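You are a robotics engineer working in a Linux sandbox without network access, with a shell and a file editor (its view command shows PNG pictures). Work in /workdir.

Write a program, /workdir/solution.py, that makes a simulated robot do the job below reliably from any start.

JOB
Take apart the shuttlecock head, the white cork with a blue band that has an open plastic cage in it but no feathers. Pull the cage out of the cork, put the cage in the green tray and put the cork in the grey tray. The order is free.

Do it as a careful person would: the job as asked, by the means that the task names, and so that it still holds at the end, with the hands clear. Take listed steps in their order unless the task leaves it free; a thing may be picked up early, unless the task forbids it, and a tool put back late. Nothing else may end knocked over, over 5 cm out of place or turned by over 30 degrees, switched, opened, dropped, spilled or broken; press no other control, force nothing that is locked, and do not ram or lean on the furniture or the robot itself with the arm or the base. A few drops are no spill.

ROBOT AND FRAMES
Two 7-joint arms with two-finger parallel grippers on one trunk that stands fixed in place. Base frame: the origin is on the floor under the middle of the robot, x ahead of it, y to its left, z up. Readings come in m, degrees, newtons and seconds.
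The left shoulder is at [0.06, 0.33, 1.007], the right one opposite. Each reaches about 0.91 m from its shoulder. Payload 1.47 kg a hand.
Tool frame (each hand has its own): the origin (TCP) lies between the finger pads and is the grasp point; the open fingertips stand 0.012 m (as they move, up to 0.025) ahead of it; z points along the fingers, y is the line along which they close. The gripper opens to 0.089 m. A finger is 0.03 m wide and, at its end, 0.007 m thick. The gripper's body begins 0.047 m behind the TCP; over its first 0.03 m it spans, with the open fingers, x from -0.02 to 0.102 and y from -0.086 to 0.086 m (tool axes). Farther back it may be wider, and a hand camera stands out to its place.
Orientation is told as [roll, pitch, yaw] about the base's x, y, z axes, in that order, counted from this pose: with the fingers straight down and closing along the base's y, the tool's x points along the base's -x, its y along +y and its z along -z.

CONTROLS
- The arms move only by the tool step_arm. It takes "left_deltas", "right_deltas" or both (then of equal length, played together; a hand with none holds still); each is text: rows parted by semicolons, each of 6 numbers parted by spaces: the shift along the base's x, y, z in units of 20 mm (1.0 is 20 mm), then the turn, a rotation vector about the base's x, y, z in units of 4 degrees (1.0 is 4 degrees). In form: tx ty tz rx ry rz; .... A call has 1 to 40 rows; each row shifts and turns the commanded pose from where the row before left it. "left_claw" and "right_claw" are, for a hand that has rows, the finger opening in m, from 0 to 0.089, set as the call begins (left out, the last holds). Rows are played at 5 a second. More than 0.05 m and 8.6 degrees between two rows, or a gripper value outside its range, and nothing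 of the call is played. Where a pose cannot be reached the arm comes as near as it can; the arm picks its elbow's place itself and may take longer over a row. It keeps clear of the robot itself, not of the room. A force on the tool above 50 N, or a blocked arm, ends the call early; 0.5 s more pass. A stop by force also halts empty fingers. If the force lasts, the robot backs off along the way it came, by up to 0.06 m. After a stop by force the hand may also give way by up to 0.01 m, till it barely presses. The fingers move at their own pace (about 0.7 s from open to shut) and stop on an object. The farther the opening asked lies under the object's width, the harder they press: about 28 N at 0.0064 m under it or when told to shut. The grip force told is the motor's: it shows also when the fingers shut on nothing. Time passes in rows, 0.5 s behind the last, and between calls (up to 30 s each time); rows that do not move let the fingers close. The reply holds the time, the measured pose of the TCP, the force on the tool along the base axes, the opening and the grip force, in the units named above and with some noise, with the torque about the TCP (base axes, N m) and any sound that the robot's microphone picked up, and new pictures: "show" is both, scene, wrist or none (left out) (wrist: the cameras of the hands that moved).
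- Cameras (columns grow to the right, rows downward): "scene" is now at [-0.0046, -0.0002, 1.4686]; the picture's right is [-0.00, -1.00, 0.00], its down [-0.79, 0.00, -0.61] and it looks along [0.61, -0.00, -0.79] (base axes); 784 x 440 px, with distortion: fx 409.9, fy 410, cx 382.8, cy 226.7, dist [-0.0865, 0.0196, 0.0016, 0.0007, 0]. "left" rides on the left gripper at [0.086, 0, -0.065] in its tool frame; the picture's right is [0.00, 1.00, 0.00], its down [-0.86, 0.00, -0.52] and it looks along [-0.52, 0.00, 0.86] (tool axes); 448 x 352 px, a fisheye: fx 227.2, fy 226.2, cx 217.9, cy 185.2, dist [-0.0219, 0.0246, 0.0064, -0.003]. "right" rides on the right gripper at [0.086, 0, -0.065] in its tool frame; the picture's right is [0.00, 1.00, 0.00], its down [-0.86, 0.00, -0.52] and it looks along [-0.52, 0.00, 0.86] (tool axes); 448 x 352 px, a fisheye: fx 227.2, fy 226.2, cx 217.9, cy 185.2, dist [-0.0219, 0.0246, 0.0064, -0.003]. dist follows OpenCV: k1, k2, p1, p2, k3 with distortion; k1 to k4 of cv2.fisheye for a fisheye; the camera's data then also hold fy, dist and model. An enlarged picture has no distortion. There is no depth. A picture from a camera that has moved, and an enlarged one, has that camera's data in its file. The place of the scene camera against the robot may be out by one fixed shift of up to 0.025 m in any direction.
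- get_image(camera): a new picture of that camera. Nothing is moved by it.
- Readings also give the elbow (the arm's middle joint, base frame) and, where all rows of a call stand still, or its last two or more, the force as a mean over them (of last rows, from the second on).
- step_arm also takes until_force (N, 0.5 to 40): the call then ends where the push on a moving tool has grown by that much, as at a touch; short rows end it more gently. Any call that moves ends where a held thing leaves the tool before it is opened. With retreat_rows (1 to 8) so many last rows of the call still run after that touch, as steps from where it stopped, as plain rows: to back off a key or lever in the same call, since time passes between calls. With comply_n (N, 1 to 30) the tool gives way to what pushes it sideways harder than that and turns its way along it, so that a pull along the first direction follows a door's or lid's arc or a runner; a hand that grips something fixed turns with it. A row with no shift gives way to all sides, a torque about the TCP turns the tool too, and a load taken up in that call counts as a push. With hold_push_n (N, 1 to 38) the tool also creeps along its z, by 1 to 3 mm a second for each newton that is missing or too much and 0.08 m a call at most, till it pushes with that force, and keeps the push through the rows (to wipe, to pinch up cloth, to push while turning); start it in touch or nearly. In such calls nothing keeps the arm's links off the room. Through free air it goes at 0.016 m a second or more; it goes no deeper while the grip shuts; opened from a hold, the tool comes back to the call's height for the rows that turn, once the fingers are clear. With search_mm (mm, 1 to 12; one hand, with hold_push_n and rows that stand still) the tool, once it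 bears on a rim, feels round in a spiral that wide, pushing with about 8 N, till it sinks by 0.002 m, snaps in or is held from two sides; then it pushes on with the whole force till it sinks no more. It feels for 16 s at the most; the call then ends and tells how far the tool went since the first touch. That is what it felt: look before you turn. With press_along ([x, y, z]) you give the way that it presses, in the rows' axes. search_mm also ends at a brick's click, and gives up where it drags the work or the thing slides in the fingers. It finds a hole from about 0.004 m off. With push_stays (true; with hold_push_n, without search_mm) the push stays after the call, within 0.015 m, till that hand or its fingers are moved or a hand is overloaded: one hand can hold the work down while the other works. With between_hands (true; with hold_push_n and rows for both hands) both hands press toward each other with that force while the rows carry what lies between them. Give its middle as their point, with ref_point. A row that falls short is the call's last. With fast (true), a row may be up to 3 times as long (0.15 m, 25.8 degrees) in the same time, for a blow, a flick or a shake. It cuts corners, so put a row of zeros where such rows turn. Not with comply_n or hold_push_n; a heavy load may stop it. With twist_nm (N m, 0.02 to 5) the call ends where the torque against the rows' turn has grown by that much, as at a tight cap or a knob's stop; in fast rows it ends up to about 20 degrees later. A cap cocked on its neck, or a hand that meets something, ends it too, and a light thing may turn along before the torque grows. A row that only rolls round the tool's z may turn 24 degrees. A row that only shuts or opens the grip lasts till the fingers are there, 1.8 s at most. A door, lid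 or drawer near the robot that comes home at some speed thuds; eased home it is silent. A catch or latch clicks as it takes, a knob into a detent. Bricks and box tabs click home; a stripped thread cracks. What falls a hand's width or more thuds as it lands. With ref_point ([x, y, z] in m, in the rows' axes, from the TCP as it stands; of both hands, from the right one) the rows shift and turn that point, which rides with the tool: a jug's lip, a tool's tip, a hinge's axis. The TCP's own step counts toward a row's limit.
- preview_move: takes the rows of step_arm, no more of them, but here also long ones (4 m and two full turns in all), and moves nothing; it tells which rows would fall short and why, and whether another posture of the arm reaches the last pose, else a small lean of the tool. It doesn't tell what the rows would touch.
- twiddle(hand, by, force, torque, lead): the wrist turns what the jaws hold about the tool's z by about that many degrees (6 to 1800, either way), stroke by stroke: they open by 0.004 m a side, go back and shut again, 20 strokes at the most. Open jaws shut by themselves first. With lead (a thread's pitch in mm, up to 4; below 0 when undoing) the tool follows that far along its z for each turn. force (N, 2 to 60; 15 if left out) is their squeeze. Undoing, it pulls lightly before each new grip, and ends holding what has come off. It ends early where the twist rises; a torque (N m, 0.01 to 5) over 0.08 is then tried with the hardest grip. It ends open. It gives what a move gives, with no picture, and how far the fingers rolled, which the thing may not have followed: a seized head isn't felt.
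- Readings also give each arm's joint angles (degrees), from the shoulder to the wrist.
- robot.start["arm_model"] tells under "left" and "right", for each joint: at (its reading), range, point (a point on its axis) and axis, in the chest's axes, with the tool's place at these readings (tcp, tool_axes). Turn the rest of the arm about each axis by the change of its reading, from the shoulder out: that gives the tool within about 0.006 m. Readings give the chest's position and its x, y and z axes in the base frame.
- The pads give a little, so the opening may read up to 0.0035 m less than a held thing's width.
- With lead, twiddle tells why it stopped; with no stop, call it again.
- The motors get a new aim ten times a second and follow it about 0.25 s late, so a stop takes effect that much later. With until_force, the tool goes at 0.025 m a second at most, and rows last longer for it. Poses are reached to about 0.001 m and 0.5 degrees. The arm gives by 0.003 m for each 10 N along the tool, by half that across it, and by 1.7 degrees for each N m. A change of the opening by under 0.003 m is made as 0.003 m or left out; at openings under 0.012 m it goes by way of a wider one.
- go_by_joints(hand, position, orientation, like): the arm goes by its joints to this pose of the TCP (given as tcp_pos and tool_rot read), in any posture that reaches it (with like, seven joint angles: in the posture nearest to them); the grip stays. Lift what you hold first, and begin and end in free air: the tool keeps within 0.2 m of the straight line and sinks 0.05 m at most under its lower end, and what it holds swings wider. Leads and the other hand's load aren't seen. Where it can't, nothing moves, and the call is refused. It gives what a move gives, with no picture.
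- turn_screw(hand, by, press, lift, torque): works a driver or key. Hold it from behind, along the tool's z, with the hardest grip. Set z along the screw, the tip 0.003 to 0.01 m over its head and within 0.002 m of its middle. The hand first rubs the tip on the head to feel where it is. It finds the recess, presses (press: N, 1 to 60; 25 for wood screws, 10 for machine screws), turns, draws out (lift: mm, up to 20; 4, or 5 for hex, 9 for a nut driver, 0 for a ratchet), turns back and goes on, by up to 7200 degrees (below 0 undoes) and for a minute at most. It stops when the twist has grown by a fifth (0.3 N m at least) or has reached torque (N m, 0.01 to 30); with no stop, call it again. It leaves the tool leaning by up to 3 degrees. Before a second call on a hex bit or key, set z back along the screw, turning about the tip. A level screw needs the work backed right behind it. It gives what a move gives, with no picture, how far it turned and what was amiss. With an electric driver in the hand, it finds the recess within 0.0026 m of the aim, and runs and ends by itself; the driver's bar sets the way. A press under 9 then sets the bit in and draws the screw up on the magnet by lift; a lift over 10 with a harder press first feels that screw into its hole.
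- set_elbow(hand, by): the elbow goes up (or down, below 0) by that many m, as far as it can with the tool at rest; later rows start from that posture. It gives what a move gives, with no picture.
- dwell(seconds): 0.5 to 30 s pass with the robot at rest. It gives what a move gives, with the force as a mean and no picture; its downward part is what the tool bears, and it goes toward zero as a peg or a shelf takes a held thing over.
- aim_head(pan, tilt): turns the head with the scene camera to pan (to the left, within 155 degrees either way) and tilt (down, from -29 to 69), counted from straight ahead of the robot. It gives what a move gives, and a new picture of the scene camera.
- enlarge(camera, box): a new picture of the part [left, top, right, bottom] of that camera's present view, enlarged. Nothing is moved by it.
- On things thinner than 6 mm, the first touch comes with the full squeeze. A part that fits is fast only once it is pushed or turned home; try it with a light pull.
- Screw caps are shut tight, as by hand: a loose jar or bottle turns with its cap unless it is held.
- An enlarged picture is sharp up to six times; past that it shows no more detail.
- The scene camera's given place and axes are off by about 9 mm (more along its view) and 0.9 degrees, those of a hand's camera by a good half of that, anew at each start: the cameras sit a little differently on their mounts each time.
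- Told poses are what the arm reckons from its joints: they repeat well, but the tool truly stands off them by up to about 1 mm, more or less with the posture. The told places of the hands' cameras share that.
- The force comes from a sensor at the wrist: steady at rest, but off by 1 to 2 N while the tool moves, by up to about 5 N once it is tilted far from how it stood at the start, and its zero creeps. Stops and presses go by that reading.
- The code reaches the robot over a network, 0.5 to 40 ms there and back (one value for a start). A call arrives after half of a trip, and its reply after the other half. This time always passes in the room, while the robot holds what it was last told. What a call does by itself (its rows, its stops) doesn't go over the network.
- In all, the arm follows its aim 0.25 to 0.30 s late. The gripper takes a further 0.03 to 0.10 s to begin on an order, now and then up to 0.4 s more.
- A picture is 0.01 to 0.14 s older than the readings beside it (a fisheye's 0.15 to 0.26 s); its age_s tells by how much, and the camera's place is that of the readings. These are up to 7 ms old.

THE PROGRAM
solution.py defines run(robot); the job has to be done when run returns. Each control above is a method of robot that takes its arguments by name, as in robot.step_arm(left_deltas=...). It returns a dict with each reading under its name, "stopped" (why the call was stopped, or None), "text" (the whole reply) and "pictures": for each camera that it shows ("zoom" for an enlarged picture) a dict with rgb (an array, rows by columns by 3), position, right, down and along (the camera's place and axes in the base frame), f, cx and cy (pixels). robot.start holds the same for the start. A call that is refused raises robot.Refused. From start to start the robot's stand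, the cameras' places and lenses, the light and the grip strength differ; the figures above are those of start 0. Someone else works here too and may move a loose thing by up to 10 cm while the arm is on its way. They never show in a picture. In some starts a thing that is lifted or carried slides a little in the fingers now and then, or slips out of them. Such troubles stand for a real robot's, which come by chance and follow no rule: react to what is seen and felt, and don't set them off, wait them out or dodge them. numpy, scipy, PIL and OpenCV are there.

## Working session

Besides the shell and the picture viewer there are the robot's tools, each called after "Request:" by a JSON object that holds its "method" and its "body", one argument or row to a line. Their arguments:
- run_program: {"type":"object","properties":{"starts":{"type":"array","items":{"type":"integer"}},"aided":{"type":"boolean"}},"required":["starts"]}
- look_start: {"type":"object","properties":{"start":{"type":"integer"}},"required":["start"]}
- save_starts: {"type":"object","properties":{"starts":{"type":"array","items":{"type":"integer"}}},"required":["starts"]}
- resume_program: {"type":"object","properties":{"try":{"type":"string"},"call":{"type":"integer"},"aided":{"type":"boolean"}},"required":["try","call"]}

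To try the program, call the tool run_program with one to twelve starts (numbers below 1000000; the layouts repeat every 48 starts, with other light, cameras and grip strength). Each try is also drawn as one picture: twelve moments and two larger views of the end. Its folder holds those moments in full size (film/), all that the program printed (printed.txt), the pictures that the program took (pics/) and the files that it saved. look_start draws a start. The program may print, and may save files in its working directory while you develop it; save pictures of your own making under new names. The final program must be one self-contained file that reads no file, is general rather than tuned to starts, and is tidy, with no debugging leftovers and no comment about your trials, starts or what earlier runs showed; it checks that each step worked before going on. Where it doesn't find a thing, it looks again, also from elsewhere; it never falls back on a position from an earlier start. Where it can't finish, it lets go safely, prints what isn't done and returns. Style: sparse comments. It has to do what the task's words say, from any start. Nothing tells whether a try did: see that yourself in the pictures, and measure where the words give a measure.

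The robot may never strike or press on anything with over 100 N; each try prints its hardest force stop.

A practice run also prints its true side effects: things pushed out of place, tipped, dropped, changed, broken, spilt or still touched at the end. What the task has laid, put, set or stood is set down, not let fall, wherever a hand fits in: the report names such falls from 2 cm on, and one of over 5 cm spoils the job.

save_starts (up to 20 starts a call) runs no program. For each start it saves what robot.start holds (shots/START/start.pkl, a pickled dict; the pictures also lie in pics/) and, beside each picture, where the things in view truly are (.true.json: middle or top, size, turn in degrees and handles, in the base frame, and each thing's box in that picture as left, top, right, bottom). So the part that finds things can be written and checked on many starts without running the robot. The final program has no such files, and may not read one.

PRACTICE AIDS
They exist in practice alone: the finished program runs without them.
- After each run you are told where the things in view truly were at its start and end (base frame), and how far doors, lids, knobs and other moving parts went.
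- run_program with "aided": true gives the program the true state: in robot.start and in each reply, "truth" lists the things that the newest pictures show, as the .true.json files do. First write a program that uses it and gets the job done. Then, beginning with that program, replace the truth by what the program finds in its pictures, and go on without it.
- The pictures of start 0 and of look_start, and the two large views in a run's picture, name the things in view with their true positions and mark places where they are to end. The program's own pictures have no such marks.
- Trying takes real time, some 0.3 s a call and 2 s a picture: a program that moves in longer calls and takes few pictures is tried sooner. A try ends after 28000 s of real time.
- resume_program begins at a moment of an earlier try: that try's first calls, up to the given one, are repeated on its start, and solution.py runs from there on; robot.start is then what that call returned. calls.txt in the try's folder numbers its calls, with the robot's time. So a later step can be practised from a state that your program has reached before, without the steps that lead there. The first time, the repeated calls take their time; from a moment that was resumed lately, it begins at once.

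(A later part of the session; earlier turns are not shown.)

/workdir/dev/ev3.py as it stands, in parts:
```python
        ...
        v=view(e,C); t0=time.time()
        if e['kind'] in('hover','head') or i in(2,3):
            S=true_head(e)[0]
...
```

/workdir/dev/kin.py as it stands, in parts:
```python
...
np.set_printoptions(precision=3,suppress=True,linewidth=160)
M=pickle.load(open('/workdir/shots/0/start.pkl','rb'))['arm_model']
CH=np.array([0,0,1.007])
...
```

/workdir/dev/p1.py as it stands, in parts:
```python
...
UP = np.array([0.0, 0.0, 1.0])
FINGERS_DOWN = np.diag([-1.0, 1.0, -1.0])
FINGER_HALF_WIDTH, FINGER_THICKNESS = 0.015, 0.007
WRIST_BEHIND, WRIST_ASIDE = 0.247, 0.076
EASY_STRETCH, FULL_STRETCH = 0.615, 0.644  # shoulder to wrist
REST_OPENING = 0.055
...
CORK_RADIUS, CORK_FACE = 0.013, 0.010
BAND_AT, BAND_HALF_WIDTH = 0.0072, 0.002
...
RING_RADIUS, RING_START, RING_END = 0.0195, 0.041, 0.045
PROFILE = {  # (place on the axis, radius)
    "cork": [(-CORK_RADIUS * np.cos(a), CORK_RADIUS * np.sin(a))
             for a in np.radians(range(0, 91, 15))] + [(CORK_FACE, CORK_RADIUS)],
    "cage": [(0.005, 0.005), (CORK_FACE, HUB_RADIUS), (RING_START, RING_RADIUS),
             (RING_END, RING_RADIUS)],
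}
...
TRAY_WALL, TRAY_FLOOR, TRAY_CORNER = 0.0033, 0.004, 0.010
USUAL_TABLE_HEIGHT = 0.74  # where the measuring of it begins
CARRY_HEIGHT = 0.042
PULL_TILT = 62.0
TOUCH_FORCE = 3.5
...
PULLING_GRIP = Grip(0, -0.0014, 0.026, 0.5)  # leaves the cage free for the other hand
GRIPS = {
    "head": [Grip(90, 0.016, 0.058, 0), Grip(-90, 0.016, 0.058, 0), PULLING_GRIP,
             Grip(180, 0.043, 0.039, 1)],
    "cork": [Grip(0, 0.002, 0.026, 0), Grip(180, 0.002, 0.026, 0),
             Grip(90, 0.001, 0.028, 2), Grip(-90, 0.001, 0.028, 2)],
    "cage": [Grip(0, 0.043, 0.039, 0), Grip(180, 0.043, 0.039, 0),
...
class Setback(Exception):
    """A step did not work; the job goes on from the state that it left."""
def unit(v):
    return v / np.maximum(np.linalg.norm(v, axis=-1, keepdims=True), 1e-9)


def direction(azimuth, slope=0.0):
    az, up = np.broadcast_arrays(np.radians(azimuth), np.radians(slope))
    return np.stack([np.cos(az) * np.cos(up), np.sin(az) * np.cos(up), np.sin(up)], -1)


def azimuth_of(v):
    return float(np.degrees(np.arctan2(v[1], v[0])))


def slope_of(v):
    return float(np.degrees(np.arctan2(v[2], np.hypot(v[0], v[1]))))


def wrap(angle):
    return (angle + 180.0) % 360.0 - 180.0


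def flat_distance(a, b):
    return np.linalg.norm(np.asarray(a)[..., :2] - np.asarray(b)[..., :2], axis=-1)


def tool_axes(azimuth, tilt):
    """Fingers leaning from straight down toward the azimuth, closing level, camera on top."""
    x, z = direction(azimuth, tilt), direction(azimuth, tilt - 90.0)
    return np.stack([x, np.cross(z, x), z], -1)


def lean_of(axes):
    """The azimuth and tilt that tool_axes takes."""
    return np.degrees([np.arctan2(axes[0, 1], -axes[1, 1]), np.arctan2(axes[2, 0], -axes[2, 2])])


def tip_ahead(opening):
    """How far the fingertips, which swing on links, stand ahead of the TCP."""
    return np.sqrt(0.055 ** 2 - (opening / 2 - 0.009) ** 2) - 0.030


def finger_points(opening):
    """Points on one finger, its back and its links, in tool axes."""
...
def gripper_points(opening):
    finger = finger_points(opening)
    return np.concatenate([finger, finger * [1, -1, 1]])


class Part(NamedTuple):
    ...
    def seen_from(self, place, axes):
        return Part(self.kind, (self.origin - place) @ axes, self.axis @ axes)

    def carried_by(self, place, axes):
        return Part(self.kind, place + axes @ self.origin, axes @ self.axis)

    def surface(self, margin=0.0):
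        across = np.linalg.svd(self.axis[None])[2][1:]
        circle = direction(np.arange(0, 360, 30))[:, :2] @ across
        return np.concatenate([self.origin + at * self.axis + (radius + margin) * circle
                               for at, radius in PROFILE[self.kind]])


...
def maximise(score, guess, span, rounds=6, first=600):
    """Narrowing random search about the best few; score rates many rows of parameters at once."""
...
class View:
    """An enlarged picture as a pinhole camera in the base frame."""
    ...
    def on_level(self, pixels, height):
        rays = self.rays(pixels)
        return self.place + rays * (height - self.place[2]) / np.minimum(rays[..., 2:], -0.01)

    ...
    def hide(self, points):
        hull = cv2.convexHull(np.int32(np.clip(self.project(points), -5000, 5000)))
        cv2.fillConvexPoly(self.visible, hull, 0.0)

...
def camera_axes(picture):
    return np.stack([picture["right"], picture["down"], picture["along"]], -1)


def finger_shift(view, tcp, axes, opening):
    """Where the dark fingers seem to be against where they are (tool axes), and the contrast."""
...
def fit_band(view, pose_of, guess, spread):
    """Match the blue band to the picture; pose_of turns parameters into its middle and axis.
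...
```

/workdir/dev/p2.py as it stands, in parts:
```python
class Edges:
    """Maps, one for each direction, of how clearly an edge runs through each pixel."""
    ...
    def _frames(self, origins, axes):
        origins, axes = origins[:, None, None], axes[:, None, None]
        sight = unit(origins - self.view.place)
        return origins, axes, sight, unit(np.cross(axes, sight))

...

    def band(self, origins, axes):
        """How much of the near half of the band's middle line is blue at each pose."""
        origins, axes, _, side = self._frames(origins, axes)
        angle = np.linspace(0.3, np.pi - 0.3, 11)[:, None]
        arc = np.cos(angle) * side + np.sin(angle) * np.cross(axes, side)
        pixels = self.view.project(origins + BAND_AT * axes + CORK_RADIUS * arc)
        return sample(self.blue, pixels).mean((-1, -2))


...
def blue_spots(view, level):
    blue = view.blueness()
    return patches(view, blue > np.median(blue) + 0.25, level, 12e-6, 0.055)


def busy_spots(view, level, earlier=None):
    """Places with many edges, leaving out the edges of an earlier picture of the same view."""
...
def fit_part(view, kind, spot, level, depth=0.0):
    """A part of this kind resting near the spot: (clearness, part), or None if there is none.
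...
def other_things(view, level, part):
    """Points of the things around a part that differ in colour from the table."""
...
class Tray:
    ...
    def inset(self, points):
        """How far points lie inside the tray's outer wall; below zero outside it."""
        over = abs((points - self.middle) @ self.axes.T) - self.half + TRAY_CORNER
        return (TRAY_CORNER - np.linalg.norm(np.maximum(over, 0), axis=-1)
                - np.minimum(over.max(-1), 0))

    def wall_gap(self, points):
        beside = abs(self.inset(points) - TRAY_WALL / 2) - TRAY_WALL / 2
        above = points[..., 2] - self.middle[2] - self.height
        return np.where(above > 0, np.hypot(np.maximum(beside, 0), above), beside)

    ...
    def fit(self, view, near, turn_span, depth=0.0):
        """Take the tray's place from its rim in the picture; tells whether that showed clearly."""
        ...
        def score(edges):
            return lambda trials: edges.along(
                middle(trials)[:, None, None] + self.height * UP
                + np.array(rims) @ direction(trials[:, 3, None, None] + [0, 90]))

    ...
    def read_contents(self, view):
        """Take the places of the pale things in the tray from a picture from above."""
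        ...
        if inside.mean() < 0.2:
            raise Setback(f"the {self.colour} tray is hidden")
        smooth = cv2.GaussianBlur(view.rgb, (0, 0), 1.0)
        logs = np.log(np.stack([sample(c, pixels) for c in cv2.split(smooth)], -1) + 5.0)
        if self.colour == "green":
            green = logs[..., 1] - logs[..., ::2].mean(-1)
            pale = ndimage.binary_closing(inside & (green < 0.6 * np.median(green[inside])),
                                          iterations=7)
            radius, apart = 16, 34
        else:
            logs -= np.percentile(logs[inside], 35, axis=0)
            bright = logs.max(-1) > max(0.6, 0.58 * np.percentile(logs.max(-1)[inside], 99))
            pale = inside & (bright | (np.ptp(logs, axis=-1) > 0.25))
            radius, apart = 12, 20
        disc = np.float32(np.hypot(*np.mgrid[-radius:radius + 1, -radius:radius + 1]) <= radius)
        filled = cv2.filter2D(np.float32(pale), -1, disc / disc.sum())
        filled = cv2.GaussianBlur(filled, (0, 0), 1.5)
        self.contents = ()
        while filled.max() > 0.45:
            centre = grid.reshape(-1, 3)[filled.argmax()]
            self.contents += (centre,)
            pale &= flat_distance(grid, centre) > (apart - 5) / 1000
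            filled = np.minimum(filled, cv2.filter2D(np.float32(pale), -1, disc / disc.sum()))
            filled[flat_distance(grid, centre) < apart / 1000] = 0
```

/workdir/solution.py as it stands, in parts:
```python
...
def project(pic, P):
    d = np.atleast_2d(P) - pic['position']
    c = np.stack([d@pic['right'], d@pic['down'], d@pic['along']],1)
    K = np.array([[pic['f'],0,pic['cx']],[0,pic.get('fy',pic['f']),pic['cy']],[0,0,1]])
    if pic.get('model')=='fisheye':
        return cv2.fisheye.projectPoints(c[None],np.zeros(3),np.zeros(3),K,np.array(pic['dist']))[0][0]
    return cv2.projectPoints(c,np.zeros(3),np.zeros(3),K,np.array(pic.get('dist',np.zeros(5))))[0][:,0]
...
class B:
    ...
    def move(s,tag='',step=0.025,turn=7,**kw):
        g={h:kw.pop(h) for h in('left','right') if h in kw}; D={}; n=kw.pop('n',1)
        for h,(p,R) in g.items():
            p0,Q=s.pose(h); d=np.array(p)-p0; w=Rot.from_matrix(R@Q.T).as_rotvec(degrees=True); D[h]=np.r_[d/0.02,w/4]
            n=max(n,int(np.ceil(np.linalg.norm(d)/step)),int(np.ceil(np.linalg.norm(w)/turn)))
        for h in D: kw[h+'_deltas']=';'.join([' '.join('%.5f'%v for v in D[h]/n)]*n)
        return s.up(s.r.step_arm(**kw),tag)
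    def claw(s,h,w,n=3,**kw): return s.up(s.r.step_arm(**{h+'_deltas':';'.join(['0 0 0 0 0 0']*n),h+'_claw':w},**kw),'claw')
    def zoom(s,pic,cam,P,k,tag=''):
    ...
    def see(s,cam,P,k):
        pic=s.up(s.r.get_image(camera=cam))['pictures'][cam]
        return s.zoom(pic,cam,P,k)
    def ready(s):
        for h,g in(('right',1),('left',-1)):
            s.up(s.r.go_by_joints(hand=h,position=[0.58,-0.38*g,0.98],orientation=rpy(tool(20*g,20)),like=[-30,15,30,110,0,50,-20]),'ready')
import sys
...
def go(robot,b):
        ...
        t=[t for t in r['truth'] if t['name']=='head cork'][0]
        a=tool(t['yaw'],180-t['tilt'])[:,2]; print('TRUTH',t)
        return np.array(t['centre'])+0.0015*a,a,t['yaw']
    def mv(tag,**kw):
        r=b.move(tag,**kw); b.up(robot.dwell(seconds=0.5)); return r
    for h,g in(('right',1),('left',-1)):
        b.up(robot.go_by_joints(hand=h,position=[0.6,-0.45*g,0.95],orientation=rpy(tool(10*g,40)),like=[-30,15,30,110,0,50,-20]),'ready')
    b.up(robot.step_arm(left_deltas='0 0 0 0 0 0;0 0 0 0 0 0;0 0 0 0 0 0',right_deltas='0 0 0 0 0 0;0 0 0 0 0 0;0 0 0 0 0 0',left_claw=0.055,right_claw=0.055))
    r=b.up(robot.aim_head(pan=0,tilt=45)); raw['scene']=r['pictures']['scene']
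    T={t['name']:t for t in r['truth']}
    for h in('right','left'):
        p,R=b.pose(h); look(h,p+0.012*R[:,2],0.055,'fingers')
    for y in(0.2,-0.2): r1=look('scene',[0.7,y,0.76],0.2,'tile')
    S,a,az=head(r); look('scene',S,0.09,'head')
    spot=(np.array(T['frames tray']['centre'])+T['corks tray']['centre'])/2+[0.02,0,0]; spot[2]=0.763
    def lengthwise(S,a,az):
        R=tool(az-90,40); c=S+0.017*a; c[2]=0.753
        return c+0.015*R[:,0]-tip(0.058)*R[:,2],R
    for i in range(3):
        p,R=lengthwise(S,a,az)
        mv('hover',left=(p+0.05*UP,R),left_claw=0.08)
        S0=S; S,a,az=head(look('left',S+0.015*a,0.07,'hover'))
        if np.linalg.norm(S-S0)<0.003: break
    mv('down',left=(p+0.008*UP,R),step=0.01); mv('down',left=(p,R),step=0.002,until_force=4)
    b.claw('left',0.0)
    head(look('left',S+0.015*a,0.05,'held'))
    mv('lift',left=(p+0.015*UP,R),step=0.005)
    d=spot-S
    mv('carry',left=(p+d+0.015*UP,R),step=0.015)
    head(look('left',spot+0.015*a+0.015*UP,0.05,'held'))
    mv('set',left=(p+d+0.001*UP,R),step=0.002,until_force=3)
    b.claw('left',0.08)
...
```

```bash
cd /workdir/dev; python3 - <<'E'
s=open('p2.py').read()
s=s.replace("middle(trials)[:, None, None] + self.height * UP\n","middle(trials)[:, None, None] + (self.height - TRAY_WALL / 2) * UP\n")
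s=s.replace('''    def band(self, origins''','''    def ball(self, origins):
        """How well the round outline of a cork seen from above shows at each place."""
        origins, _, sight, side = self._frames(origins, direction([0.0]))
        angle = np.linspace(0, 2 * np.pi, 25)[:, None]
        circle = np.cos(angle) * side + np.sin(angle) * np.cross(side, sight)
        return self.along(origins + CORK_RADIUS * circle)

    def band(self, origins''')
a=s.index("            radius, apart = 16, 34")
s=s[:a]+'''        else:
            logs -= np.percentile(logs[inside], 35, axis=0)
            bright = logs.max(-1) > max(0.6, 0.58 * np.percentile(logs.max(-1)[inside], 99))
            pale = inside & (bright | (np.ptp(logs, axis=-1) > 0.25))
        radius = 12 if self.takes == "cork" else 17
        disc = np.float32(np.hypot(*np.mgrid[-radius:radius + 1, -radius:radius + 1]) <= radius)
        found = []
        while True:
            filled = cv2.filter2D(np.float32(pale), -1, disc / disc.sum())
            filled = cv2.GaussianBlur(filled, (0, 0), 1.5)
            if filled.max() < 0.42:
                break
            found.append(grid.reshape(-1, 3)[filled.argmax()])
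            pale &= flat_distance(grid, found[-1]) > 0.0013 * radius
        if self.takes == "cork":
            ball = Edges(view, self.middle).ball
            found = [maximise(ball, centre - 0.002 * UP, [0.006, 0.006, 0])[0] for centre in found]
        self.contents = tuple(found)
'''
open('p2.py','w').write(s)
E
cat > p3.py <<'E'


class Pose(NamedTuple):
    tcp: np.ndarray
    azimuth: float
    tilt: float

    @property
    def axes(self):
        return tool_axes(self.azimuth, self.tilt)

    def shifted(self, by):
        return self._replace(tcp=self.tcp + by)


class Hand:
    """One arm: its newest readings, the pose it was sent to and what it holds."""

    def __init__(self, name, readings):
        self.name, self.readings = name, readings
        self.side = 1 if name == "left" else -1
        self.shoulder = np.add(readings["chest position"], readings["arm_model"][name]["point"][0])
        self.aim = tcp, axes = self.frame
        self.lens = readings["pictures"][name]
        self.eye, self.eye_axes = (self.lens["position"] - tcp) @ axes, axes.T @ camera_axes(self.lens)
        self.eye_error = np.zeros(3)
        self.load = None  # in tool axes
        self.load_width = 0.0

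    @property
    def frame(self):
        turn = Rotation.from_euler("xyz", self.readings[f"{self.name}_tool_rot"], degrees=True)
        return np.array(self.readings[f"{self.name}_tcp_pos"]), turn.as_matrix() @ FINGERS_DOWN

    @property
    def pose(self):
        return Pose(self.aim[0], *lean_of(self.aim[1]))

    @property
    def opening(self):
        return self.readings[f"{self.name}_gripper_width"]

    @property
    def force(self):
        return np.array(self.readings[f"{self.name}_force"])

    def extent(self):
        """Points on the fingers and on what they hold, in tool axes."""
        points = gripper_points(self.opening)
        return np.concatenate([points, self.load.surface()]) if self.load else points

    def depth_below(self, pose):
        return -(self.extent() @ pose.axes[2]).min()

    def stretch(self, tcp, axes):
        """How far from the shoulder the wrist has to be."""
        along = axes[..., 2]
        back = self.shoulder - tcp + WRIST_BEHIND * along
        aside = np.linalg.norm(np.cross(back, along), axis=-1)
        return np.hypot((back * along).sum(-1), aside - WRIST_ASIDE)

    def effort(self, pose):
        """Small for an easy pose, infinite for one that is out of reach."""
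        stretch = self.stretch(pose.tcp, pose.axes)
        twist = abs(pose.azimuth - azimuth_of(pose.tcp - self.shoulder))
        if stretch > FULL_STRETCH or twist > 135 - 0.8 * pose.tilt:
            return np.inf
        return max(stretch - EASY_STRETCH, 0) / 0.01 + (twist / 90) ** 2


class Rig:
    """The robot's controls in terms of poses and views."""

    def __init__(self, robot):
        self.robot = robot
        self.readings = dict(robot.start)
        self.hands = [Hand(name, self.readings) for name in ("right", "left")]
        self.scene = robot.start["pictures"]["scene"]
        self.scene_error = np.zeros(3)
        self.popped = False

    def call(self, control, **arguments):
        reply = getattr(self.robot, control)(**arguments)
        self.readings.update(reply)
        self.popped |= "pop" in str(reply.get("heard", ""))
        emptied = [hand for hand in self.hands if hand.load and hand.opening < 0.6 * hand.load_width]
        lost = [hand.load.kind for hand in emptied]
        for hand in emptied:
            hand.load = None
        if lost or reply["stopped"] or control == "go_by_joints":
            for hand in self.hands:
                hand.aim = hand.frame
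        if lost:
            raise Setback(f"the {' and the '.join(lost)} slipped out of the fingers")
        return reply

    def move(self, hand, goal, step=0.02, guard=None, loaded=False):
        """Go in a straight line; tells whether a force of guard newtons ended the move early."""
        start = hand.pose
        count = 1 + int(max(np.linalg.norm(goal.tcp - start.tcp) / step,
                            np.hypot(goal.azimuth - start.azimuth, goal.tilt - start.tilt) / 7))
        rows, (tcp, axes) = [], hand.aim
        for share in np.linspace(0, 1, count + 1)[1:]:
            pose = Pose(*(a + share * (b - a) for a, b in zip(start, goal)))
            turn = Rotation.from_matrix(pose.axes @ axes.T).as_rotvec(degrees=True)
            rows.append(" ".join(f"{v:.5f}" for v in (*(pose.tcp - tcp) / 0.02, *turn / 4)))
            tcp, axes = pose.tcp, pose.axes
        rows += ["0 0 0 0 0 0"] * 2
        for first in range(0, len(rows), 40):
            arguments = {f"{hand.name}_deltas": ";".join(rows[first:first + 40])}
            if guard:
                arguments["until_force"] = guard
            stopped = self.call("step_arm", **arguments)["stopped"]
            if stopped:
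                self.call("dwell", seconds=0.7)
                hand.aim = hand.frame
                if guard and "force" in stopped:
                    return True
                raise Setback(stopped)
        hand.aim = tcp, axes
        if not loaded and np.linalg.norm(hand.frame[0] - tcp) > 0.004:
            hand.aim = hand.frame
            if np.linalg.norm(hand.aim[0] - tcp) > 0.012:
                raise Setback(f"the {hand.name} hand did not reach its goal")
        return False

    def settle(self, hand, goal):
        """Make up for what the hand stands off its goal."""
        if np.linalg.norm(hand.frame[0] - goal.tcp) > 0.001:
            hand.aim = hand.frame
            self.move(hand, goal, step=0.002)

    def set_opening(self, hand, opening):
        self.call("step_arm", **{f"{hand.name}_deltas": ";".join(["0 0 0 0 0 0"] * 3),
                                 f"{hand.name}_claw": float(min(opening, 0.088))})

    def grip(self, hand, part, width):
        self.set_opening(hand, 0.0)
        if not -0.006 < hand.opening - width < 0.006:
            self.set_opening(hand, width + 0.022)
            raise Setback(f"the {hand.name} hand missed the {part.kind}")
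        hand.load, hand.load_width = part.seen_from(*hand.frame), hand.opening

    def release(self, hand, by):
        hand.load = None
        self.set_opening(hand, hand.opening + by)

    def aim_head(self, pan, tilt):
        self.scene = self.call("aim_head", pan=pan, tilt=tilt)["pictures"]["scene"]

    def look(self, hand, target, radius, see_load=False):
        """An enlarged view of the target by a hand's camera, or by the head's for no hand."""
        if hand:
            tcp, axes = hand.frame
            lens, eye, eye_axes = hand.lens, tcp + axes @ hand.eye, axes @ hand.eye_axes
            error = axes @ hand.eye_error
        else:
            lens, eye, eye_axes = self.scene, self.scene["position"], camera_axes(self.scene)
            error = self.scene_error
        local = (target - eye + error) @ eye_axes
        angle = np.arctan2(np.linalg.norm(local[:2]), local[2])
        offset = unit(local[:2]) * (angle if hand else np.tan(angle)) * lens["f"]
        size = np.array(lens["rgb"].shape[1::-1])
        half = lens["f"] * np.arctan(radius / np.linalg.norm(local)) * (1 if hand else size / size[1])
        half = np.minimum(half, size / 2)
        middle = np.clip(offset + [lens["cx"], lens["cy"]], half, size - half)
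        picture = self.call("enlarge", camera=hand.name if hand else "scene",
                            box=[int(v) for v in (*(middle - half), *(middle + half))])
        picture = picture["pictures"]["zoom"]
        view = View(picture, picture["position"] - error, camera_axes(picture))
        if hand and not see_load:
            for side in (1, -1):
                finger = finger_points(hand.opening - 0.002) * [1.1, side, 1] + [0, 0, 0.001]
                view.hide(tcp + finger[finger[:, 2] > -0.04] @ axes.T)
            if hand.load:
                view.hide(hand.load.carried_by(tcp, axes).surface(0.005))
        return view


def grasp_pose(part, grip, tilt, level):
    """The pose that takes the grip with the fingers' lowest corner just over the level."""
    azimuth = wrap(azimuth_of(part.axis) + grip.turn)
    axes = tool_axes(azimuth, tilt)
    corner = part.origin + grip.at * part.axis
    corner = corner - FINGER_HALF_WIDTH * max(1 - tilt / 40, 0) * direction(azimuth)
    corner[2] = max(level + 0.0025, corner[2] - 0.017)
    return Pose(corner + axes @ [FINGER_HALF_WIDTH, 0, -tip_ahead(grip.width)], azimuth, tilt)


class Job:
    def __init__(self, robot):
        self.rig = Rig(robot)
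        self.trays = [Tray("grey", "cork", np.array([0.040, 0.0625]), 0.030),
                      Tray("green", "cage", np.array([0.055, 0.075]), 0.035)]
        self.hand_for = {}
        self.table = USUAL_TABLE_HEIGHT
        self.table_estimates = []
        self.first_survey = None
        self.last_seen = {}
        self.failed_grips = []
        self.ready = self.apart = False

    # Getting about

    def travel(self, hand, goal, clearance=CARRY_HEIGHT):
        """Go to the goal with the fingers and their load clear of what is on the table."""
        def raised(pose):
            lack = self.table + clearance + hand.depth_below(pose) - pose.tcp[2]
            return pose.shifted(max(lack, 0) * UP)

        if raised(hand.pose).tcp[2] > hand.pose.tcp[2] + 0.003:
            self.rig.move(hand, raised(hand.pose), step=0.008)
        self.rig.move(hand, raised(goal), step=0.015 if hand.load else 0.03)

    def lower(self, hand, goal, slow=0.012):
        """Go down to the goal, feeling the way; gives how far over it something was touched."""
        if hand.pose.tcp[2] > goal.tcp[2] + slow:
            if self.rig.move(hand, goal.shifted(slow * UP), 0.004, TOUCH_FORCE):
                return hand.pose.tcp[2] - goal.tcp[2]
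        if self.rig.move(hand, goal, 0.0015, TOUCH_FORCE):
            return hand.pose.tcp[2] - goal.tcp[2]
        return None

    @staticmethod
    def rest_pose(hand):
        return Pose(hand.shoulder + [0.54, 0.12 * hand.side, -0.05], -10.0 * hand.side, 40.0)

    def park(self, *hands):
        for hand in hands:
            if np.linalg.norm(hand.pose.tcp - self.rest_pose(hand).tcp) > 0.01:
                self.travel(hand, self.rest_pose(hand), 0.06)
            if not hand.load and abs(hand.opening - REST_OPENING) > 0.004:
                self.rig.set_opening(hand, REST_OPENING)

    def other(self, hand):
        return next(h for h in self.rig.hands if h is not hand)

    # Seeing

    def prepare(self):
        for hand in self.rig.hands:
            rest = self.rest_pose(hand)
            if abs(hand.pose.azimuth) > 120:
                angles = Rotation.from_matrix(rest.axes @ FINGERS_DOWN).as_euler("xyz", degrees=True)
                self.rig.call("go_by_joints", hand=hand.name, position=rest.tcp.tolist(),
                              orientation=angles.tolist(), like=[-30, 15, 30, 110, 0, 50, -20])
        self.park(*self.rig.hands)
        self.rig.aim_head(0, 45)
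        for hand in self.rig.hands:
            self.calibrate(hand)
        self.first_survey = self.survey()
        for tray in self.trays:
            self.find_tray(tray, self.first_survey, depth=0.05)
        self.table = np.mean([tray.middle[2] for tray in self.trays])
        from_right = sorted(self.trays, key=lambda tray: tray.middle[1])
        self.hand_for = {tray.takes: hand for tray, hand in zip(from_right, self.rig.hands)}
        errors = []
        for tray in self.trays:
            errors.append(self.inspect(tray, 0.13, depth=0.035) - tray.middle)
            tray.count_before = len(tray.contents)
        for tray in self.trays:
            self.note_table(tray.middle[2])
        self.rig.scene_error += np.mean(errors, axis=0)
        self.ready = True

    def calibrate(self, hand):
        """Find where the hand's camera truly sits from how it sees the fingers."""
        for _ in range(3):
            tcp, axes = hand.frame
            view = self.rig.look(hand, tcp + 0.012 * axes[:, 2], 0.055)
            shift, contrast = finger_shift(view, tcp, axes, hand.opening)
            if contrast > 0.3:
                hand.eye_error += shift
                return
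            self.rig.move(hand, hand.pose.shifted([0.03, -0.08 * hand.side, 0]))
        raise Setback(f"the {hand.name} camera does not show its fingers")

    def note_table(self, height):
        self.table_estimates.append(height)
        self.table = np.mean(self.table_estimates)

    def level_at(self, point):
        return self.table + TRAY_FLOOR * any(tray.inset(point) > 0 for tray in self.trays)

    def within_reach(self, point):
        return min(np.linalg.norm(point - hand.shoulder) for hand in self.rig.hands) < 0.97

    def survey(self):
        self.park(*(hand for hand in self.rig.hands if not hand.load))
        return [self.rig.look(None, np.array([0.7, y, self.table]), 0.21) for y in (-0.2, 0.2)]

    def find_tray(self, tray, views, depth=0.0):
        spots = [tray.spot(view, view.on_level(np.array(view.grey.shape[::-1]) / 2, self.table), 0.25)
                 for view in views]
        for value, near in sorted(spots, key=lambda spot: -spot[0]):
            if value > 0.25 and tray.fit(self.rig.look(None, near, 0.11), near, 90, depth):
                return
        raise Setback(f"the {tray.colour} tray was not found")

    def inspect(self, tray, height, depth=0.0):
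        """Measure a tray and its contents from above; gives where it had been expected."""
        hand = self.hand_for[tray.takes]
        for _ in range(3):
            expected = tray.middle
            over = min((Pose(expected + [-0.01 - 0.001 * tilt, 0, height], azimuth, tilt)
                        for tilt in (0, 15, 30, 40) for azimuth in (0, -20 * hand.side)),
                       key=lambda pose: hand.effort(pose) + pose.tilt / 15 + abs(pose.azimuth) / 40)
            self.travel(hand, over, 0.048)
            view = self.rig.look(hand, expected + 0.02 * UP, 0.125)
            if not tray.fit(view, expected, 25, depth):
                self.travel(hand, over.shifted([-0.02, 0.22 * hand.side, 0.03]))
                self.find_tray(tray, self.survey(), depth)
            elif depth or flat_distance(tray.middle, expected) < 0.015:
                tray.read_contents(view)
                return expected
        raise Setback(f"the {tray.colour} tray could not be measured")

    def recognise(self, view, kind, near, reach, depth=0.0):
        """The clearest part of this kind in the view, within reach of the given place."""
        spots = (busy_spots if kind == "cage" else blue_spots)(view, self.table)
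        home = [tray for tray in self.trays if tray.takes == kind]
        spots = [spot for spot in spots if flat_distance(spot, near) < reach
                 and not any(tray.inset(spot) > 0 for tray in home)]
        fits = [fit_part(view, kind, spot, self.level_at(spot), depth)
                for spot in sorted(spots, key=lambda spot: flat_distance(spot, near))[:4]]
        return max(filter(None, fits), key=lambda fit: fit[0], default=(0, None))[1]

    def find(self, kind):
        """Search the table with the head's camera, then with the hands'; gives part and view."""
        last = self.last_seen.pop(kind, None)
        if last is not None and kind == "head":
            view = self.rig.look(None, last, 0.09)
            part = self.recognise(view, kind, last, 0.1)
            if part:
                return part, view
        middle = self.work_spot() if last is None else last
        spots = []
        for view, earlier in zip(self.survey(), self.first_survey):
            spots += (blue_spots(view, self.table) if kind == "head"
                      else busy_spots(view, self.table, earlier))
        spots.sort(key=lambda spot: flat_distance(spot, middle) + (self.level_at(spot) > self.table))
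        distinct = []
        for spot in filter(self.within_reach, spots):
            if all(flat_distance(spot, known) > 0.035 for known in distinct):
                distinct.append(spot)
        for spot in distinct[:8]:
            view = self.rig.look(None, spot, 0.09)
            part = self.recognise(view, kind, spot, 0.04)
            if part:
                return part, view
        sweep = [self.work_spot() + [x, y, 0] for x in (0.12, -0.04) for y in (0, 0.18, -0.18)]
        for spot in distinct[:2] + [middle] + sweep:
            hand = min(self.rig.hands, key=lambda h: np.linalg.norm(h.shoulder - spot))
            azimuth = azimuth_of(spot - hand.shoulder)
            pose = Pose(np.append(spot[:2], self.table + 0.11) - 0.07 * direction(azimuth), azimuth, 45)
            if np.isfinite(hand.effort(pose)):
                self.park(self.other(hand))
                self.travel(hand, pose)
                view = self.rig.look(hand, np.append(spot[:2], self.table), 0.13)
                part = self.recognise(view, kind, spot, 0.13)
                if part:
                    return part, view
        raise Setback(f"the {kind} was not found")

    def measure_load(self, hand):
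        """Correct where the cork sits in the fingers from its band."""
        tcp, axes = hand.frame
        held = hand.load.carried_by(tcp, axes)
        view = self.rig.look(hand, held.origin + 0.01 * held.axis, 0.045, see_load=True)
        middle = held.origin + BAND_AT * held.axis
        edges = Edges(view, middle)
        middle, _ = maximise(lambda trials: edges.band(trials - BAND_AT * held.axis, held.axis[None])
                             - 20 * np.linalg.norm(trials - middle, axis=1), middle, [0.012] * 3)
        found, overlap = fit_band(view, lambda p: (p[:3], direction(p[3], p[4])),
                                  [*middle, azimuth_of(held.axis), slope_of(held.axis)],
                                  [0.001, 0.001, 0.001, 20, 20])
        if overlap > 0.6:
            axis = direction(*found[3:])
            hand.load = Part(held.kind, found[:3] - BAND_AT * axis, axis).seen_from(tcp, axes)
        return overlap > 0.6

    # Picking up and laying down

    def work_spot(self):
        """The point on the table between the trays, where both hands reach well."""
        middle = np.mean([tray.middle for tray in self.trays], axis=0)
        spots = np.array([[middle[0] + x, middle[1] + y, self.table]
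                          for x in np.arange(-0.02, 0.12, 0.01) for y in np.arange(-0.06, 0.07, 0.01)])
        room = np.min([-tray.inset(spots) for tray in self.trays], axis=0)
        stretch = np.max([hand.stretch(spots + 0.03 * UP, tool_axes(-90 * hand.side, PULL_TILT))
                          for hand in self.rig.hands], axis=0)
        merit = (np.minimum(room, 0.11) - 3 * np.maximum(stretch - EASY_STRETCH, 0)
                 - 0.2 * flat_distance(spots, middle + [0.04, 0, 0]))
        return spots[merit.argmax()]

    def grasp_cost(self, hand, part, grip, tilt, things):
        pose = grasp_pose(part, grip, tilt, self.level_at(part.origin))
        points = pose.tcp + gripper_points(grip.width + 0.022) @ pose.axes.T
        gap = min(tray.wall_gap(points).min() for tray in self.trays)
        if len(things):
            gap = min(gap, cKDTree(things).query(points)[0].min() - 0.004)
        return (hand.effort(pose) + grip.cost + max(0.006 - gap, 0) / 0.001
                + 3 * self.failed_grips.count((hand, grip)))

    def best_grasp(self, part, things, extra_cost):
        options = [(self.grasp_cost(hand, part, grip, tilt, things) + extra_cost(hand, grip, tilt),
                    hand, grip, tilt)
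                   for hand in self.rig.hands for grip in GRIPS[part.kind]
                   for tilt in (0, 15, 30, 40, 48, 56)]
        cost, *grasp = min(options, key=lambda option: option[0])
        if not np.isfinite(cost):
            raise Setback(f"the {part.kind} is out of reach")
        return grasp

    def pick(self, part, hand, grip, tilt):
        """Look at the part from just above it until it is where it was planned for, and take it."""
        self.park(self.other(hand))
        pose = grasp_pose(part, grip, tilt, self.level_at(part.origin))
        self.travel(hand, pose.shifted(0.05 * UP), 0.05)
        self.rig.set_opening(hand, grip.width + 0.022)
        for _ in range(3):
            middle = part.surface().mean(0)
            view = self.rig.look(hand, middle, 0.07)
            seen = self.recognise(view, part.kind, middle, 0.04, 0.006 if part.kind == "head" else 0)
            if seen is None:
                raise Setback(f"the {part.kind} is no longer where it was seen")
            if abs(seen.axis[2]) > 0.97:
                seen = seen._replace(axis=direction(azimuth_of(part.axis), 0.99 * slope_of(seen.axis)))
            if seen.kind == "head":
                self.note_table(seen.surface()[:, 2].min() + self.table - self.level_at(middle))
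            self.last_seen[part.kind] = seen.origin
            part, planned = seen, pose
            pose = grasp_pose(part, grip, tilt, self.level_at(part.origin))
            if abs(pose.azimuth - planned.azimuth) > 35:
                raise Setback(f"the {part.kind} has turned")
            self.rig.move(hand, pose.shifted(0.045 * UP), step=0.01)
            if flat_distance(pose.tcp, planned.tcp) < 0.012:
                break
        self.rig.settle(hand, pose.shifted(0.045 * UP))
        self.failed_grips.append((hand, grip))
        early = self.lower(hand, pose)
        if early is not None:
            self.rig.move(hand, hand.pose.shifted(0.003 * UP))
            if early > 0.003:
                raise Setback(f"something is in the way of the fingers at the {part.kind}")
        self.rig.grip(hand, part, grip.width)
        self.failed_grips.clear()

    def laying_pose(self, hand, load, azimuth, tilt):
        """The pose in which the load, given in tool axes, rests on the work spot."""
        points = load.surface() @ tool_axes(azimuth, tilt).T
        foot = np.append((points.min(0) + points.max(0))[:2] / 2, points[:, 2].min())
        return Pose(self.work_spot() - foot, azimuth, tilt)

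    def lay_down(self, hand, azimuth):
        pose = self.laying_pose(hand, hand.load, azimuth, hand.pose.tilt)
        pose.tcp[2] = self.table + hand.depth_below(pose) + 0.001
        self.last_seen[hand.load.kind] = self.work_spot()
        self.travel(hand, pose)
        early = self.lower(hand, pose)
        if early is not None and early > 0.018:
            raise Setback("something is in the way between the trays")
        self.rig.release(hand, 0.02)
        self.rig.move(hand, pose.shifted(0.05 * UP), step=0.008)

    def fetch(self, part, things, cost_after):
        """Lay the part on the work spot, turned to an azimuth that cost_after rates well."""
        def best_turn(hand, grip, tilt):
            pose = grasp_pose(part, grip, tilt, self.level_at(part.origin))
            load = part.seen_from(pose.tcp, pose.axes)
            return min((hand.effort(self.laying_pose(hand, load, azimuth, tilt))
                        + cost_after(wrap(azimuth - grip.turn)) + abs(tilt - 40) / 60, azimuth)
                       for azimuth in range(-120, 121, 15))

        hand, grip, tilt = self.best_grasp(part, things, lambda *grasp: best_turn(*grasp)[0])
        self.pick(part, hand, grip, tilt)
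        self.lay_down(hand, best_turn(hand, grip, tilt)[1])
        self.park(hand)

    # The job's steps

    def take_head(self):
        """Get the head into the cork's hand, first laying it nearer if that hand cannot grip it."""
        hand = self.hand_for["cork"]
        head, view = self.find("head")
        things = other_things(view, self.table, head)
        if self.grasp_cost(hand, head, PULLING_GRIP, 45, things) < 3:
            self.pick(head, hand, PULLING_GRIP, 45)
        else:
            self.fetch(head, things, lambda azimuth: (wrap(azimuth + 65 * hand.side) / 45) ** 2)

    def pull_apart(self):
        holder, puller = self.hand_for["cork"], self.hand_for["cage"]
        axes = tool_axes(-90.0 * holder.side, PULL_TILT)
        place = self.work_spot() + 0.036 * UP
        self.last_seen = dict.fromkeys(PROFILE, place)
        hold = Pose(place - axes @ holder.load.origin, *lean_of(axes))
        near = flat_distance(holder.pose.tcp, hold.tcp) < 0.05
        self.travel(holder, hold, 0.015 if near else CARRY_HEIGHT)
        self.rig.move(holder, hold, step=0.008)

        def ring_grip():
            head = holder.load.carried_by(*holder.frame)
            tcp = head.origin + (RING_START - 0.011 + tip_ahead(2 * RING_RADIUS)) * head.axis
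            return head, Pose(tcp, azimuth_of(-head.axis), 90 - slope_of(head.axis))

        head, pose = ring_grip()
        self.rig.set_opening(puller, 0.07)
        self.travel(puller, pose.shifted(0.045 * head.axis))
        seen = self.measure_load(holder)
        head, pose = ring_grip()
        if not seen or not 40 < pose.tilt < 80:
            raise Setback("the head has shifted in the fingers")
        self.rig.move(puller, pose.shifted(0.025 * head.axis), step=0.008)
        self.rig.settle(puller, pose.shifted(0.025 * head.axis))
        if self.rig.move(puller, pose, 0.004, TOUCH_FORCE):
            raise Setback("the fingers bumped on their way to the cage")
        self.rig.grip(puller, head, 2 * RING_RADIUS)
        slack = puller.force
        for distance in (0.035, 0.05, 0.065, 0.08):
            stuck = self.rig.move(puller, pose.shifted(distance * head.axis), 0.003, 40, loaded=True)
            pull = np.linalg.norm(puller.force - slack)
            if pull < 5:
                self.note_apart()
                return
            if stuck or pull > 38:
                break
        self.rig.move(puller, pose, step=0.005, loaded=True)
        self.rig.release(puller, 0.025)
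        raise Setback("the cage did not come out")

    def note_apart(self):
        self.apart = True
        for kind, hand in self.hand_for.items():
            if hand.load:
                hand.load = hand.load._replace(kind=kind)

    def take_apart(self):
        holder, puller = self.hand_for["cork"], self.hand_for["cage"]
        for hand in (puller, holder):
            if hand.load:
                self.withdraw(self.other(hand))
                self.lay_down(hand, hand.pose.azimuth)
                self.park(hand)
        self.take_head()
        if holder.load:
            try:
                self.pull_apart()
            finally:
                if self.rig.popped:
                    self.note_apart()

    def withdraw(self, hand):
        """Take a hand off the head that the other one holds."""
        if flat_distance(hand.pose.tcp, self.other(hand).pose.tcp) < 0.15:
            hand.load = None
            self.rig.set_opening(hand, 0.07)
            self.rig.move(hand, hand.pose.shifted(-0.05 * hand.pose.axes[:, 2]), step=0.01)
        self.park(hand)

    def placing_pose(self, hand, tray):
        """The pose that sets the load on the tray's floor with the most room around the fingers."""
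        load = hand.load.surface()
        points = np.concatenate([load, gripper_points(hand.opening + 0.008)])
        middle = (load.min(0) + load.max(0)) / 2

        def placed(trials):
            axes = tool_axes(trials[:, 2], trials[:, 3])
            offsets = points @ axes.transpose(0, 2, 1)
            tcp = tray.middle + trials[:, :2] @ tray.axes - axes @ middle
            tcp[:, 2] = self.table + TRAY_FLOOR + 0.0015 - offsets[..., 2].min(1)
            return tcp, axes, tcp[:, None] + offsets

        def merit(trials):
            tcp, axes, at = placed(trials)
            return (np.minimum(tray.room(at).min(1), 0.015)
                    - np.maximum(hand.stretch(tcp, axes) - EASY_STRETCH, 0) / 3
                    - 2e-6 * (trials[:, 3] - 30) ** 2 - 3e-7 * trials[:, 2] ** 2)

        best, _ = maximise(merit, [0, 0, 0, 20], [*(tray.half - 0.015), 60, 20], 8, 6000)
        return Pose(placed(best[None])[0][0], *best[2:])

    def place(self, hand, tray):
        self.last_seen[tray.takes] = (hand.pose.tcp + tray.middle) / 2
        self.inspect(tray, 0.085)
        self.last_seen[tray.takes] = tray.middle
        if tray.takes == "cork":
            self.measure_load(hand)
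        pose = self.placing_pose(hand, tray)
        above = pose.shifted((tray.height + 0.008) * UP)
        self.rig.move(hand, above, step=0.01)
        self.rig.settle(hand, above)
        early = self.lower(hand, pose)
        if early is not None and early > 0.015:
            self.rig.move(hand, above, step=0.008)
            raise Setback(f"something is in the way in the {tray.colour} tray")
        self.rig.release(hand, 0.008)
        self.rig.move(hand, above.shifted(0.01 * UP), step=0.006)

    def serve(self, tray):
        """Do the next thing that gets the tray's part into it, and count what it holds."""
        hand = self.hand_for[tray.takes]
        if hand.load:
            self.place(hand, tray)
        self.travel(hand, hand.pose, 0.05)
        self.rig.set_opening(hand, 0.07)
        self.inspect(tray, 0.13)
        tray.served = len(tray.contents) > tray.count_before

    def retrieve(self, tray):
        """Pick up a part that has fallen beside its tray."""
        hand = self.hand_for[tray.takes]
        part, view = self.find(tray.takes)
        if abs(part.axis[2]) > 0.97:
            azimuth = azimuth_of(part.origin - hand.shoulder)
            part = part._replace(axis=direction(azimuth, 0.99 * slope_of(part.axis)))
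        things = other_things(view, self.table, part)
        taker, grip, tilt = self.best_grasp(
            part, things, lambda taker, _, tilt: 4 * (taker is not hand) + abs(tilt - 15) / 30)
        if taker is hand:
            self.pick(part, hand, grip, tilt)
        else:
            self.fetch(part, things, lambda azimuth: 0)

    def next_step(self):
        if not self.ready:
            self.prepare()
        elif not self.apart:
            self.take_apart()
        else:
            for hand in self.rig.hands:
                if hand.load and self.hand_for[hand.load.kind] is not hand:
                    self.lay_down(hand, hand.pose.azimuth)
            waiting = [tray for tray in self.trays[::-1] if not tray.served]
            for tray in sorted(waiting, key=lambda tray: self.hand_for[tray.takes].load is None):
                self.serve(tray)
            for tray in waiting:
                if not tray.served:
                    self.retrieve(tray)
                    break

    def undone(self):
        steps = [] if self.apart else ["the cage is still in the cork"]
        return steps + [f"the {tray.takes} is not in the {tray.colour} tray"
                        for tray in self.trays if not tray.served]

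    def clear(self, hand):
        """Set down whatever the hand still holds and take it out of the way."""
        if hand.load:
            self.lay_down(hand, hand.pose.azimuth)
        self.park(hand)


def run(robot):
    job = Job(robot)
    for _ in range(16):
        try:
            job.next_step()
        except (Setback, robot.Refused) as trouble:
            print("Setback:", trouble)
        if not job.undone():
            break
    for hand in sorted(job.rig.hands, key=lambda hand: hand.load is not None):
        try:
            job.clear(hand)
        except (Setback, robot.Refused) as trouble:
            print("Setback:", trouble)
    print("Not done: " + "; ".join(job.undone()) if job.undone() else "Done.")
E
cat > wrap.py <<'E'


# ---------------- development wrapper ----------------
_run = run
def run(robot):
    import json, time, functools, traceback
    np.set_printoptions(precision=4, suppress=True, linewidth=200)
    log = open('log.txt', 'w'); L = []; state = dict(robot.start); n = [0]; stack = []
    def w(*a): print(*a, file=log); log.flush()
    def short(a):
        if isinstance(a, Hand): return a.name
        if isinstance(a, Tray): return f'<{a.colour} {a.middle} {a.turn:.1f} n={len(a.contents)}>'
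        if isinstance(a, (View, Job, Rig)) or callable(a): return '.'
        if isinstance(a, (tuple, list)): return '(' + ' '.join(short(x) for x in a) + ')'
        if isinstance(a, np.ndarray) and a.size > 9: return f'arr{a.shape}'
        if isinstance(a, float): return f'{a:.4f}'
        return str(a)
    def traced(f, pre):
        @functools.wraps(f)
        def g(*a, **k):
            if pre: w('>', f.__name__, *[short(x) for x in a])
            stack.append((f.__name__, a))
            try: r = f(*a, **k)
            except Setback as e:
                w('! SETBACK in', f.__name__, e); raise
            finally: stack.pop()
            if r is not None: w('<', f.__name__, *[short(x) for x in a], '=>', short(r))
            return r
        return g
    for name in 'prepare calibrate find_tray inspect find pick lay_down fetch take_head pull_apart place serve retrieve withdraw note_table'.split():
        setattr(Job, name, traced(getattr(Job, name), True))
    for name in 'recognise measure_load best_grasp placing_pose lower travel'.split():
        setattr(Job, name, traced(getattr(Job, name), False))
    Tray.fit = traced(Tray.fit, False); Tray.spot = traced(Tray.spot, False)
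    for name in 'finger_shift fit_band fit_part'.split(): globals()[name] = traced(globals()[name], False)
    class Proxy:
        start = robot.start; Refused = robot.Refused
        def __getattr__(self, name):
            def call(**k):
                r = FAULT(robot, name, k, stack, state, w) if 'FAULT' in globals() else None
                if r is None: r = getattr(robot, name)(**k)
                state.update(r); n[0] += 1
                if name == 'enlarge':
                    L.append(dict(tag=k['camera'] + ':' + stack[-1][0], truth=r.get('truth'), pics=['zoom'], state={a: b for a, b in state.items() if a.startswith(('left_', 'right_'))}))
                    w(f'  #{n[0]} pic{len(L)-1}', k, [(t['name'], t['centre'], t['tilt']) for t in r.get('truth') or [] if t['name'] in ('head cork', 'stalk frame')])
                else:
                    hs = [h for h in ('left', 'right') if h + '_deltas' in k or k.get('hand') == h]
                    w(f'  #{n[0]}', name, r.get('t'), *[(h[0], r[h + '_tcp_pos'], r[h + '_tool_rot'], r[h + '_force'], r[h + '_gripper_width'], [round(q) for q in r[h + '_joint angles']]) for h in hs])
                    for l in r['text'].split('\n'):
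                        if not l.startswith(('left_', 'right_', 't:', 'chest', 'head pan')) and 'joints allow' not in l: w('  >>', l)
                return r
            return call
    t0 = time.process_time()
    try: _run(Proxy())
    finally:
        w('cpu', time.process_time() - t0); json.dump(L, open('log.json', 'w'))
E
cat > build.sh <<'E'
cd /workdir/dev; cat p1.py p2.py p3.py > v.py; cat v.py "$@" > ../solution.py; python3 -c "import sys; sys.path.insert(0,'..'); import solution"
E
sh build.sh wrap.py; sed -i "s/if e\['kind'\] in('hover','head') or i in(2,3):/if e['kind'] in('hover',):/" ev3.py; python3 ev3.py
```

```text
left:hover 6 [ 0.41  0.37 -0.46 83.38  1.41  0.56] [-0.13 -0.28 -1.89 82.93  1.36  0.51] [ 0.83  1.62  0.47 83.69  1.47  0.61]
right:hover 6 [-0.12  0.38  0.45 83.54  1.5   0.57] [-0.89 -0.34 -0.44 82.78  1.47  0.54] [ 0.59  0.94  1.77 84.18  1.53  0.62]
left:tray 6 [-0.54 -0.42  0.    0.11  3.   20.22 34.53  0.58] [-0.88 -1.37  0.   -0.17  3.   19.64 32.09  0.55] [-0.05  0.54  0.    0.39  3.   20.54 37.46  0.63]
left:trayafter 6 [ 0.02 -0.43  0.47 -0.03  2.33  9.24 14.96  0.54] [-0.82 -1.41 -0.22 -0.47  2.    7.47 13.43  0.52] [ 0.69  0.73  0.98  0.23  3.   10.85 16.    0.57]
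right:tray 6 [-0.58  0.35  0.   -0.2   4.    1.06  1.34  1.02] [-0.85 -0.65  0.   -0.65  4.    0.84  0.95  0.97] [-0.37  1.33  0.    0.22  4.    1.42  1.8   1.09]
right:trayafter 6 [-0.78  0.66 -0.48  0.21  5.    1.57  3.85  0.99] [-1.38 -0.69 -2.13 -0.26  5.    0.58  0.88  0.91] [0.47 1.79 1.17 0.79 5.   2.69 6.9  1.07]
```

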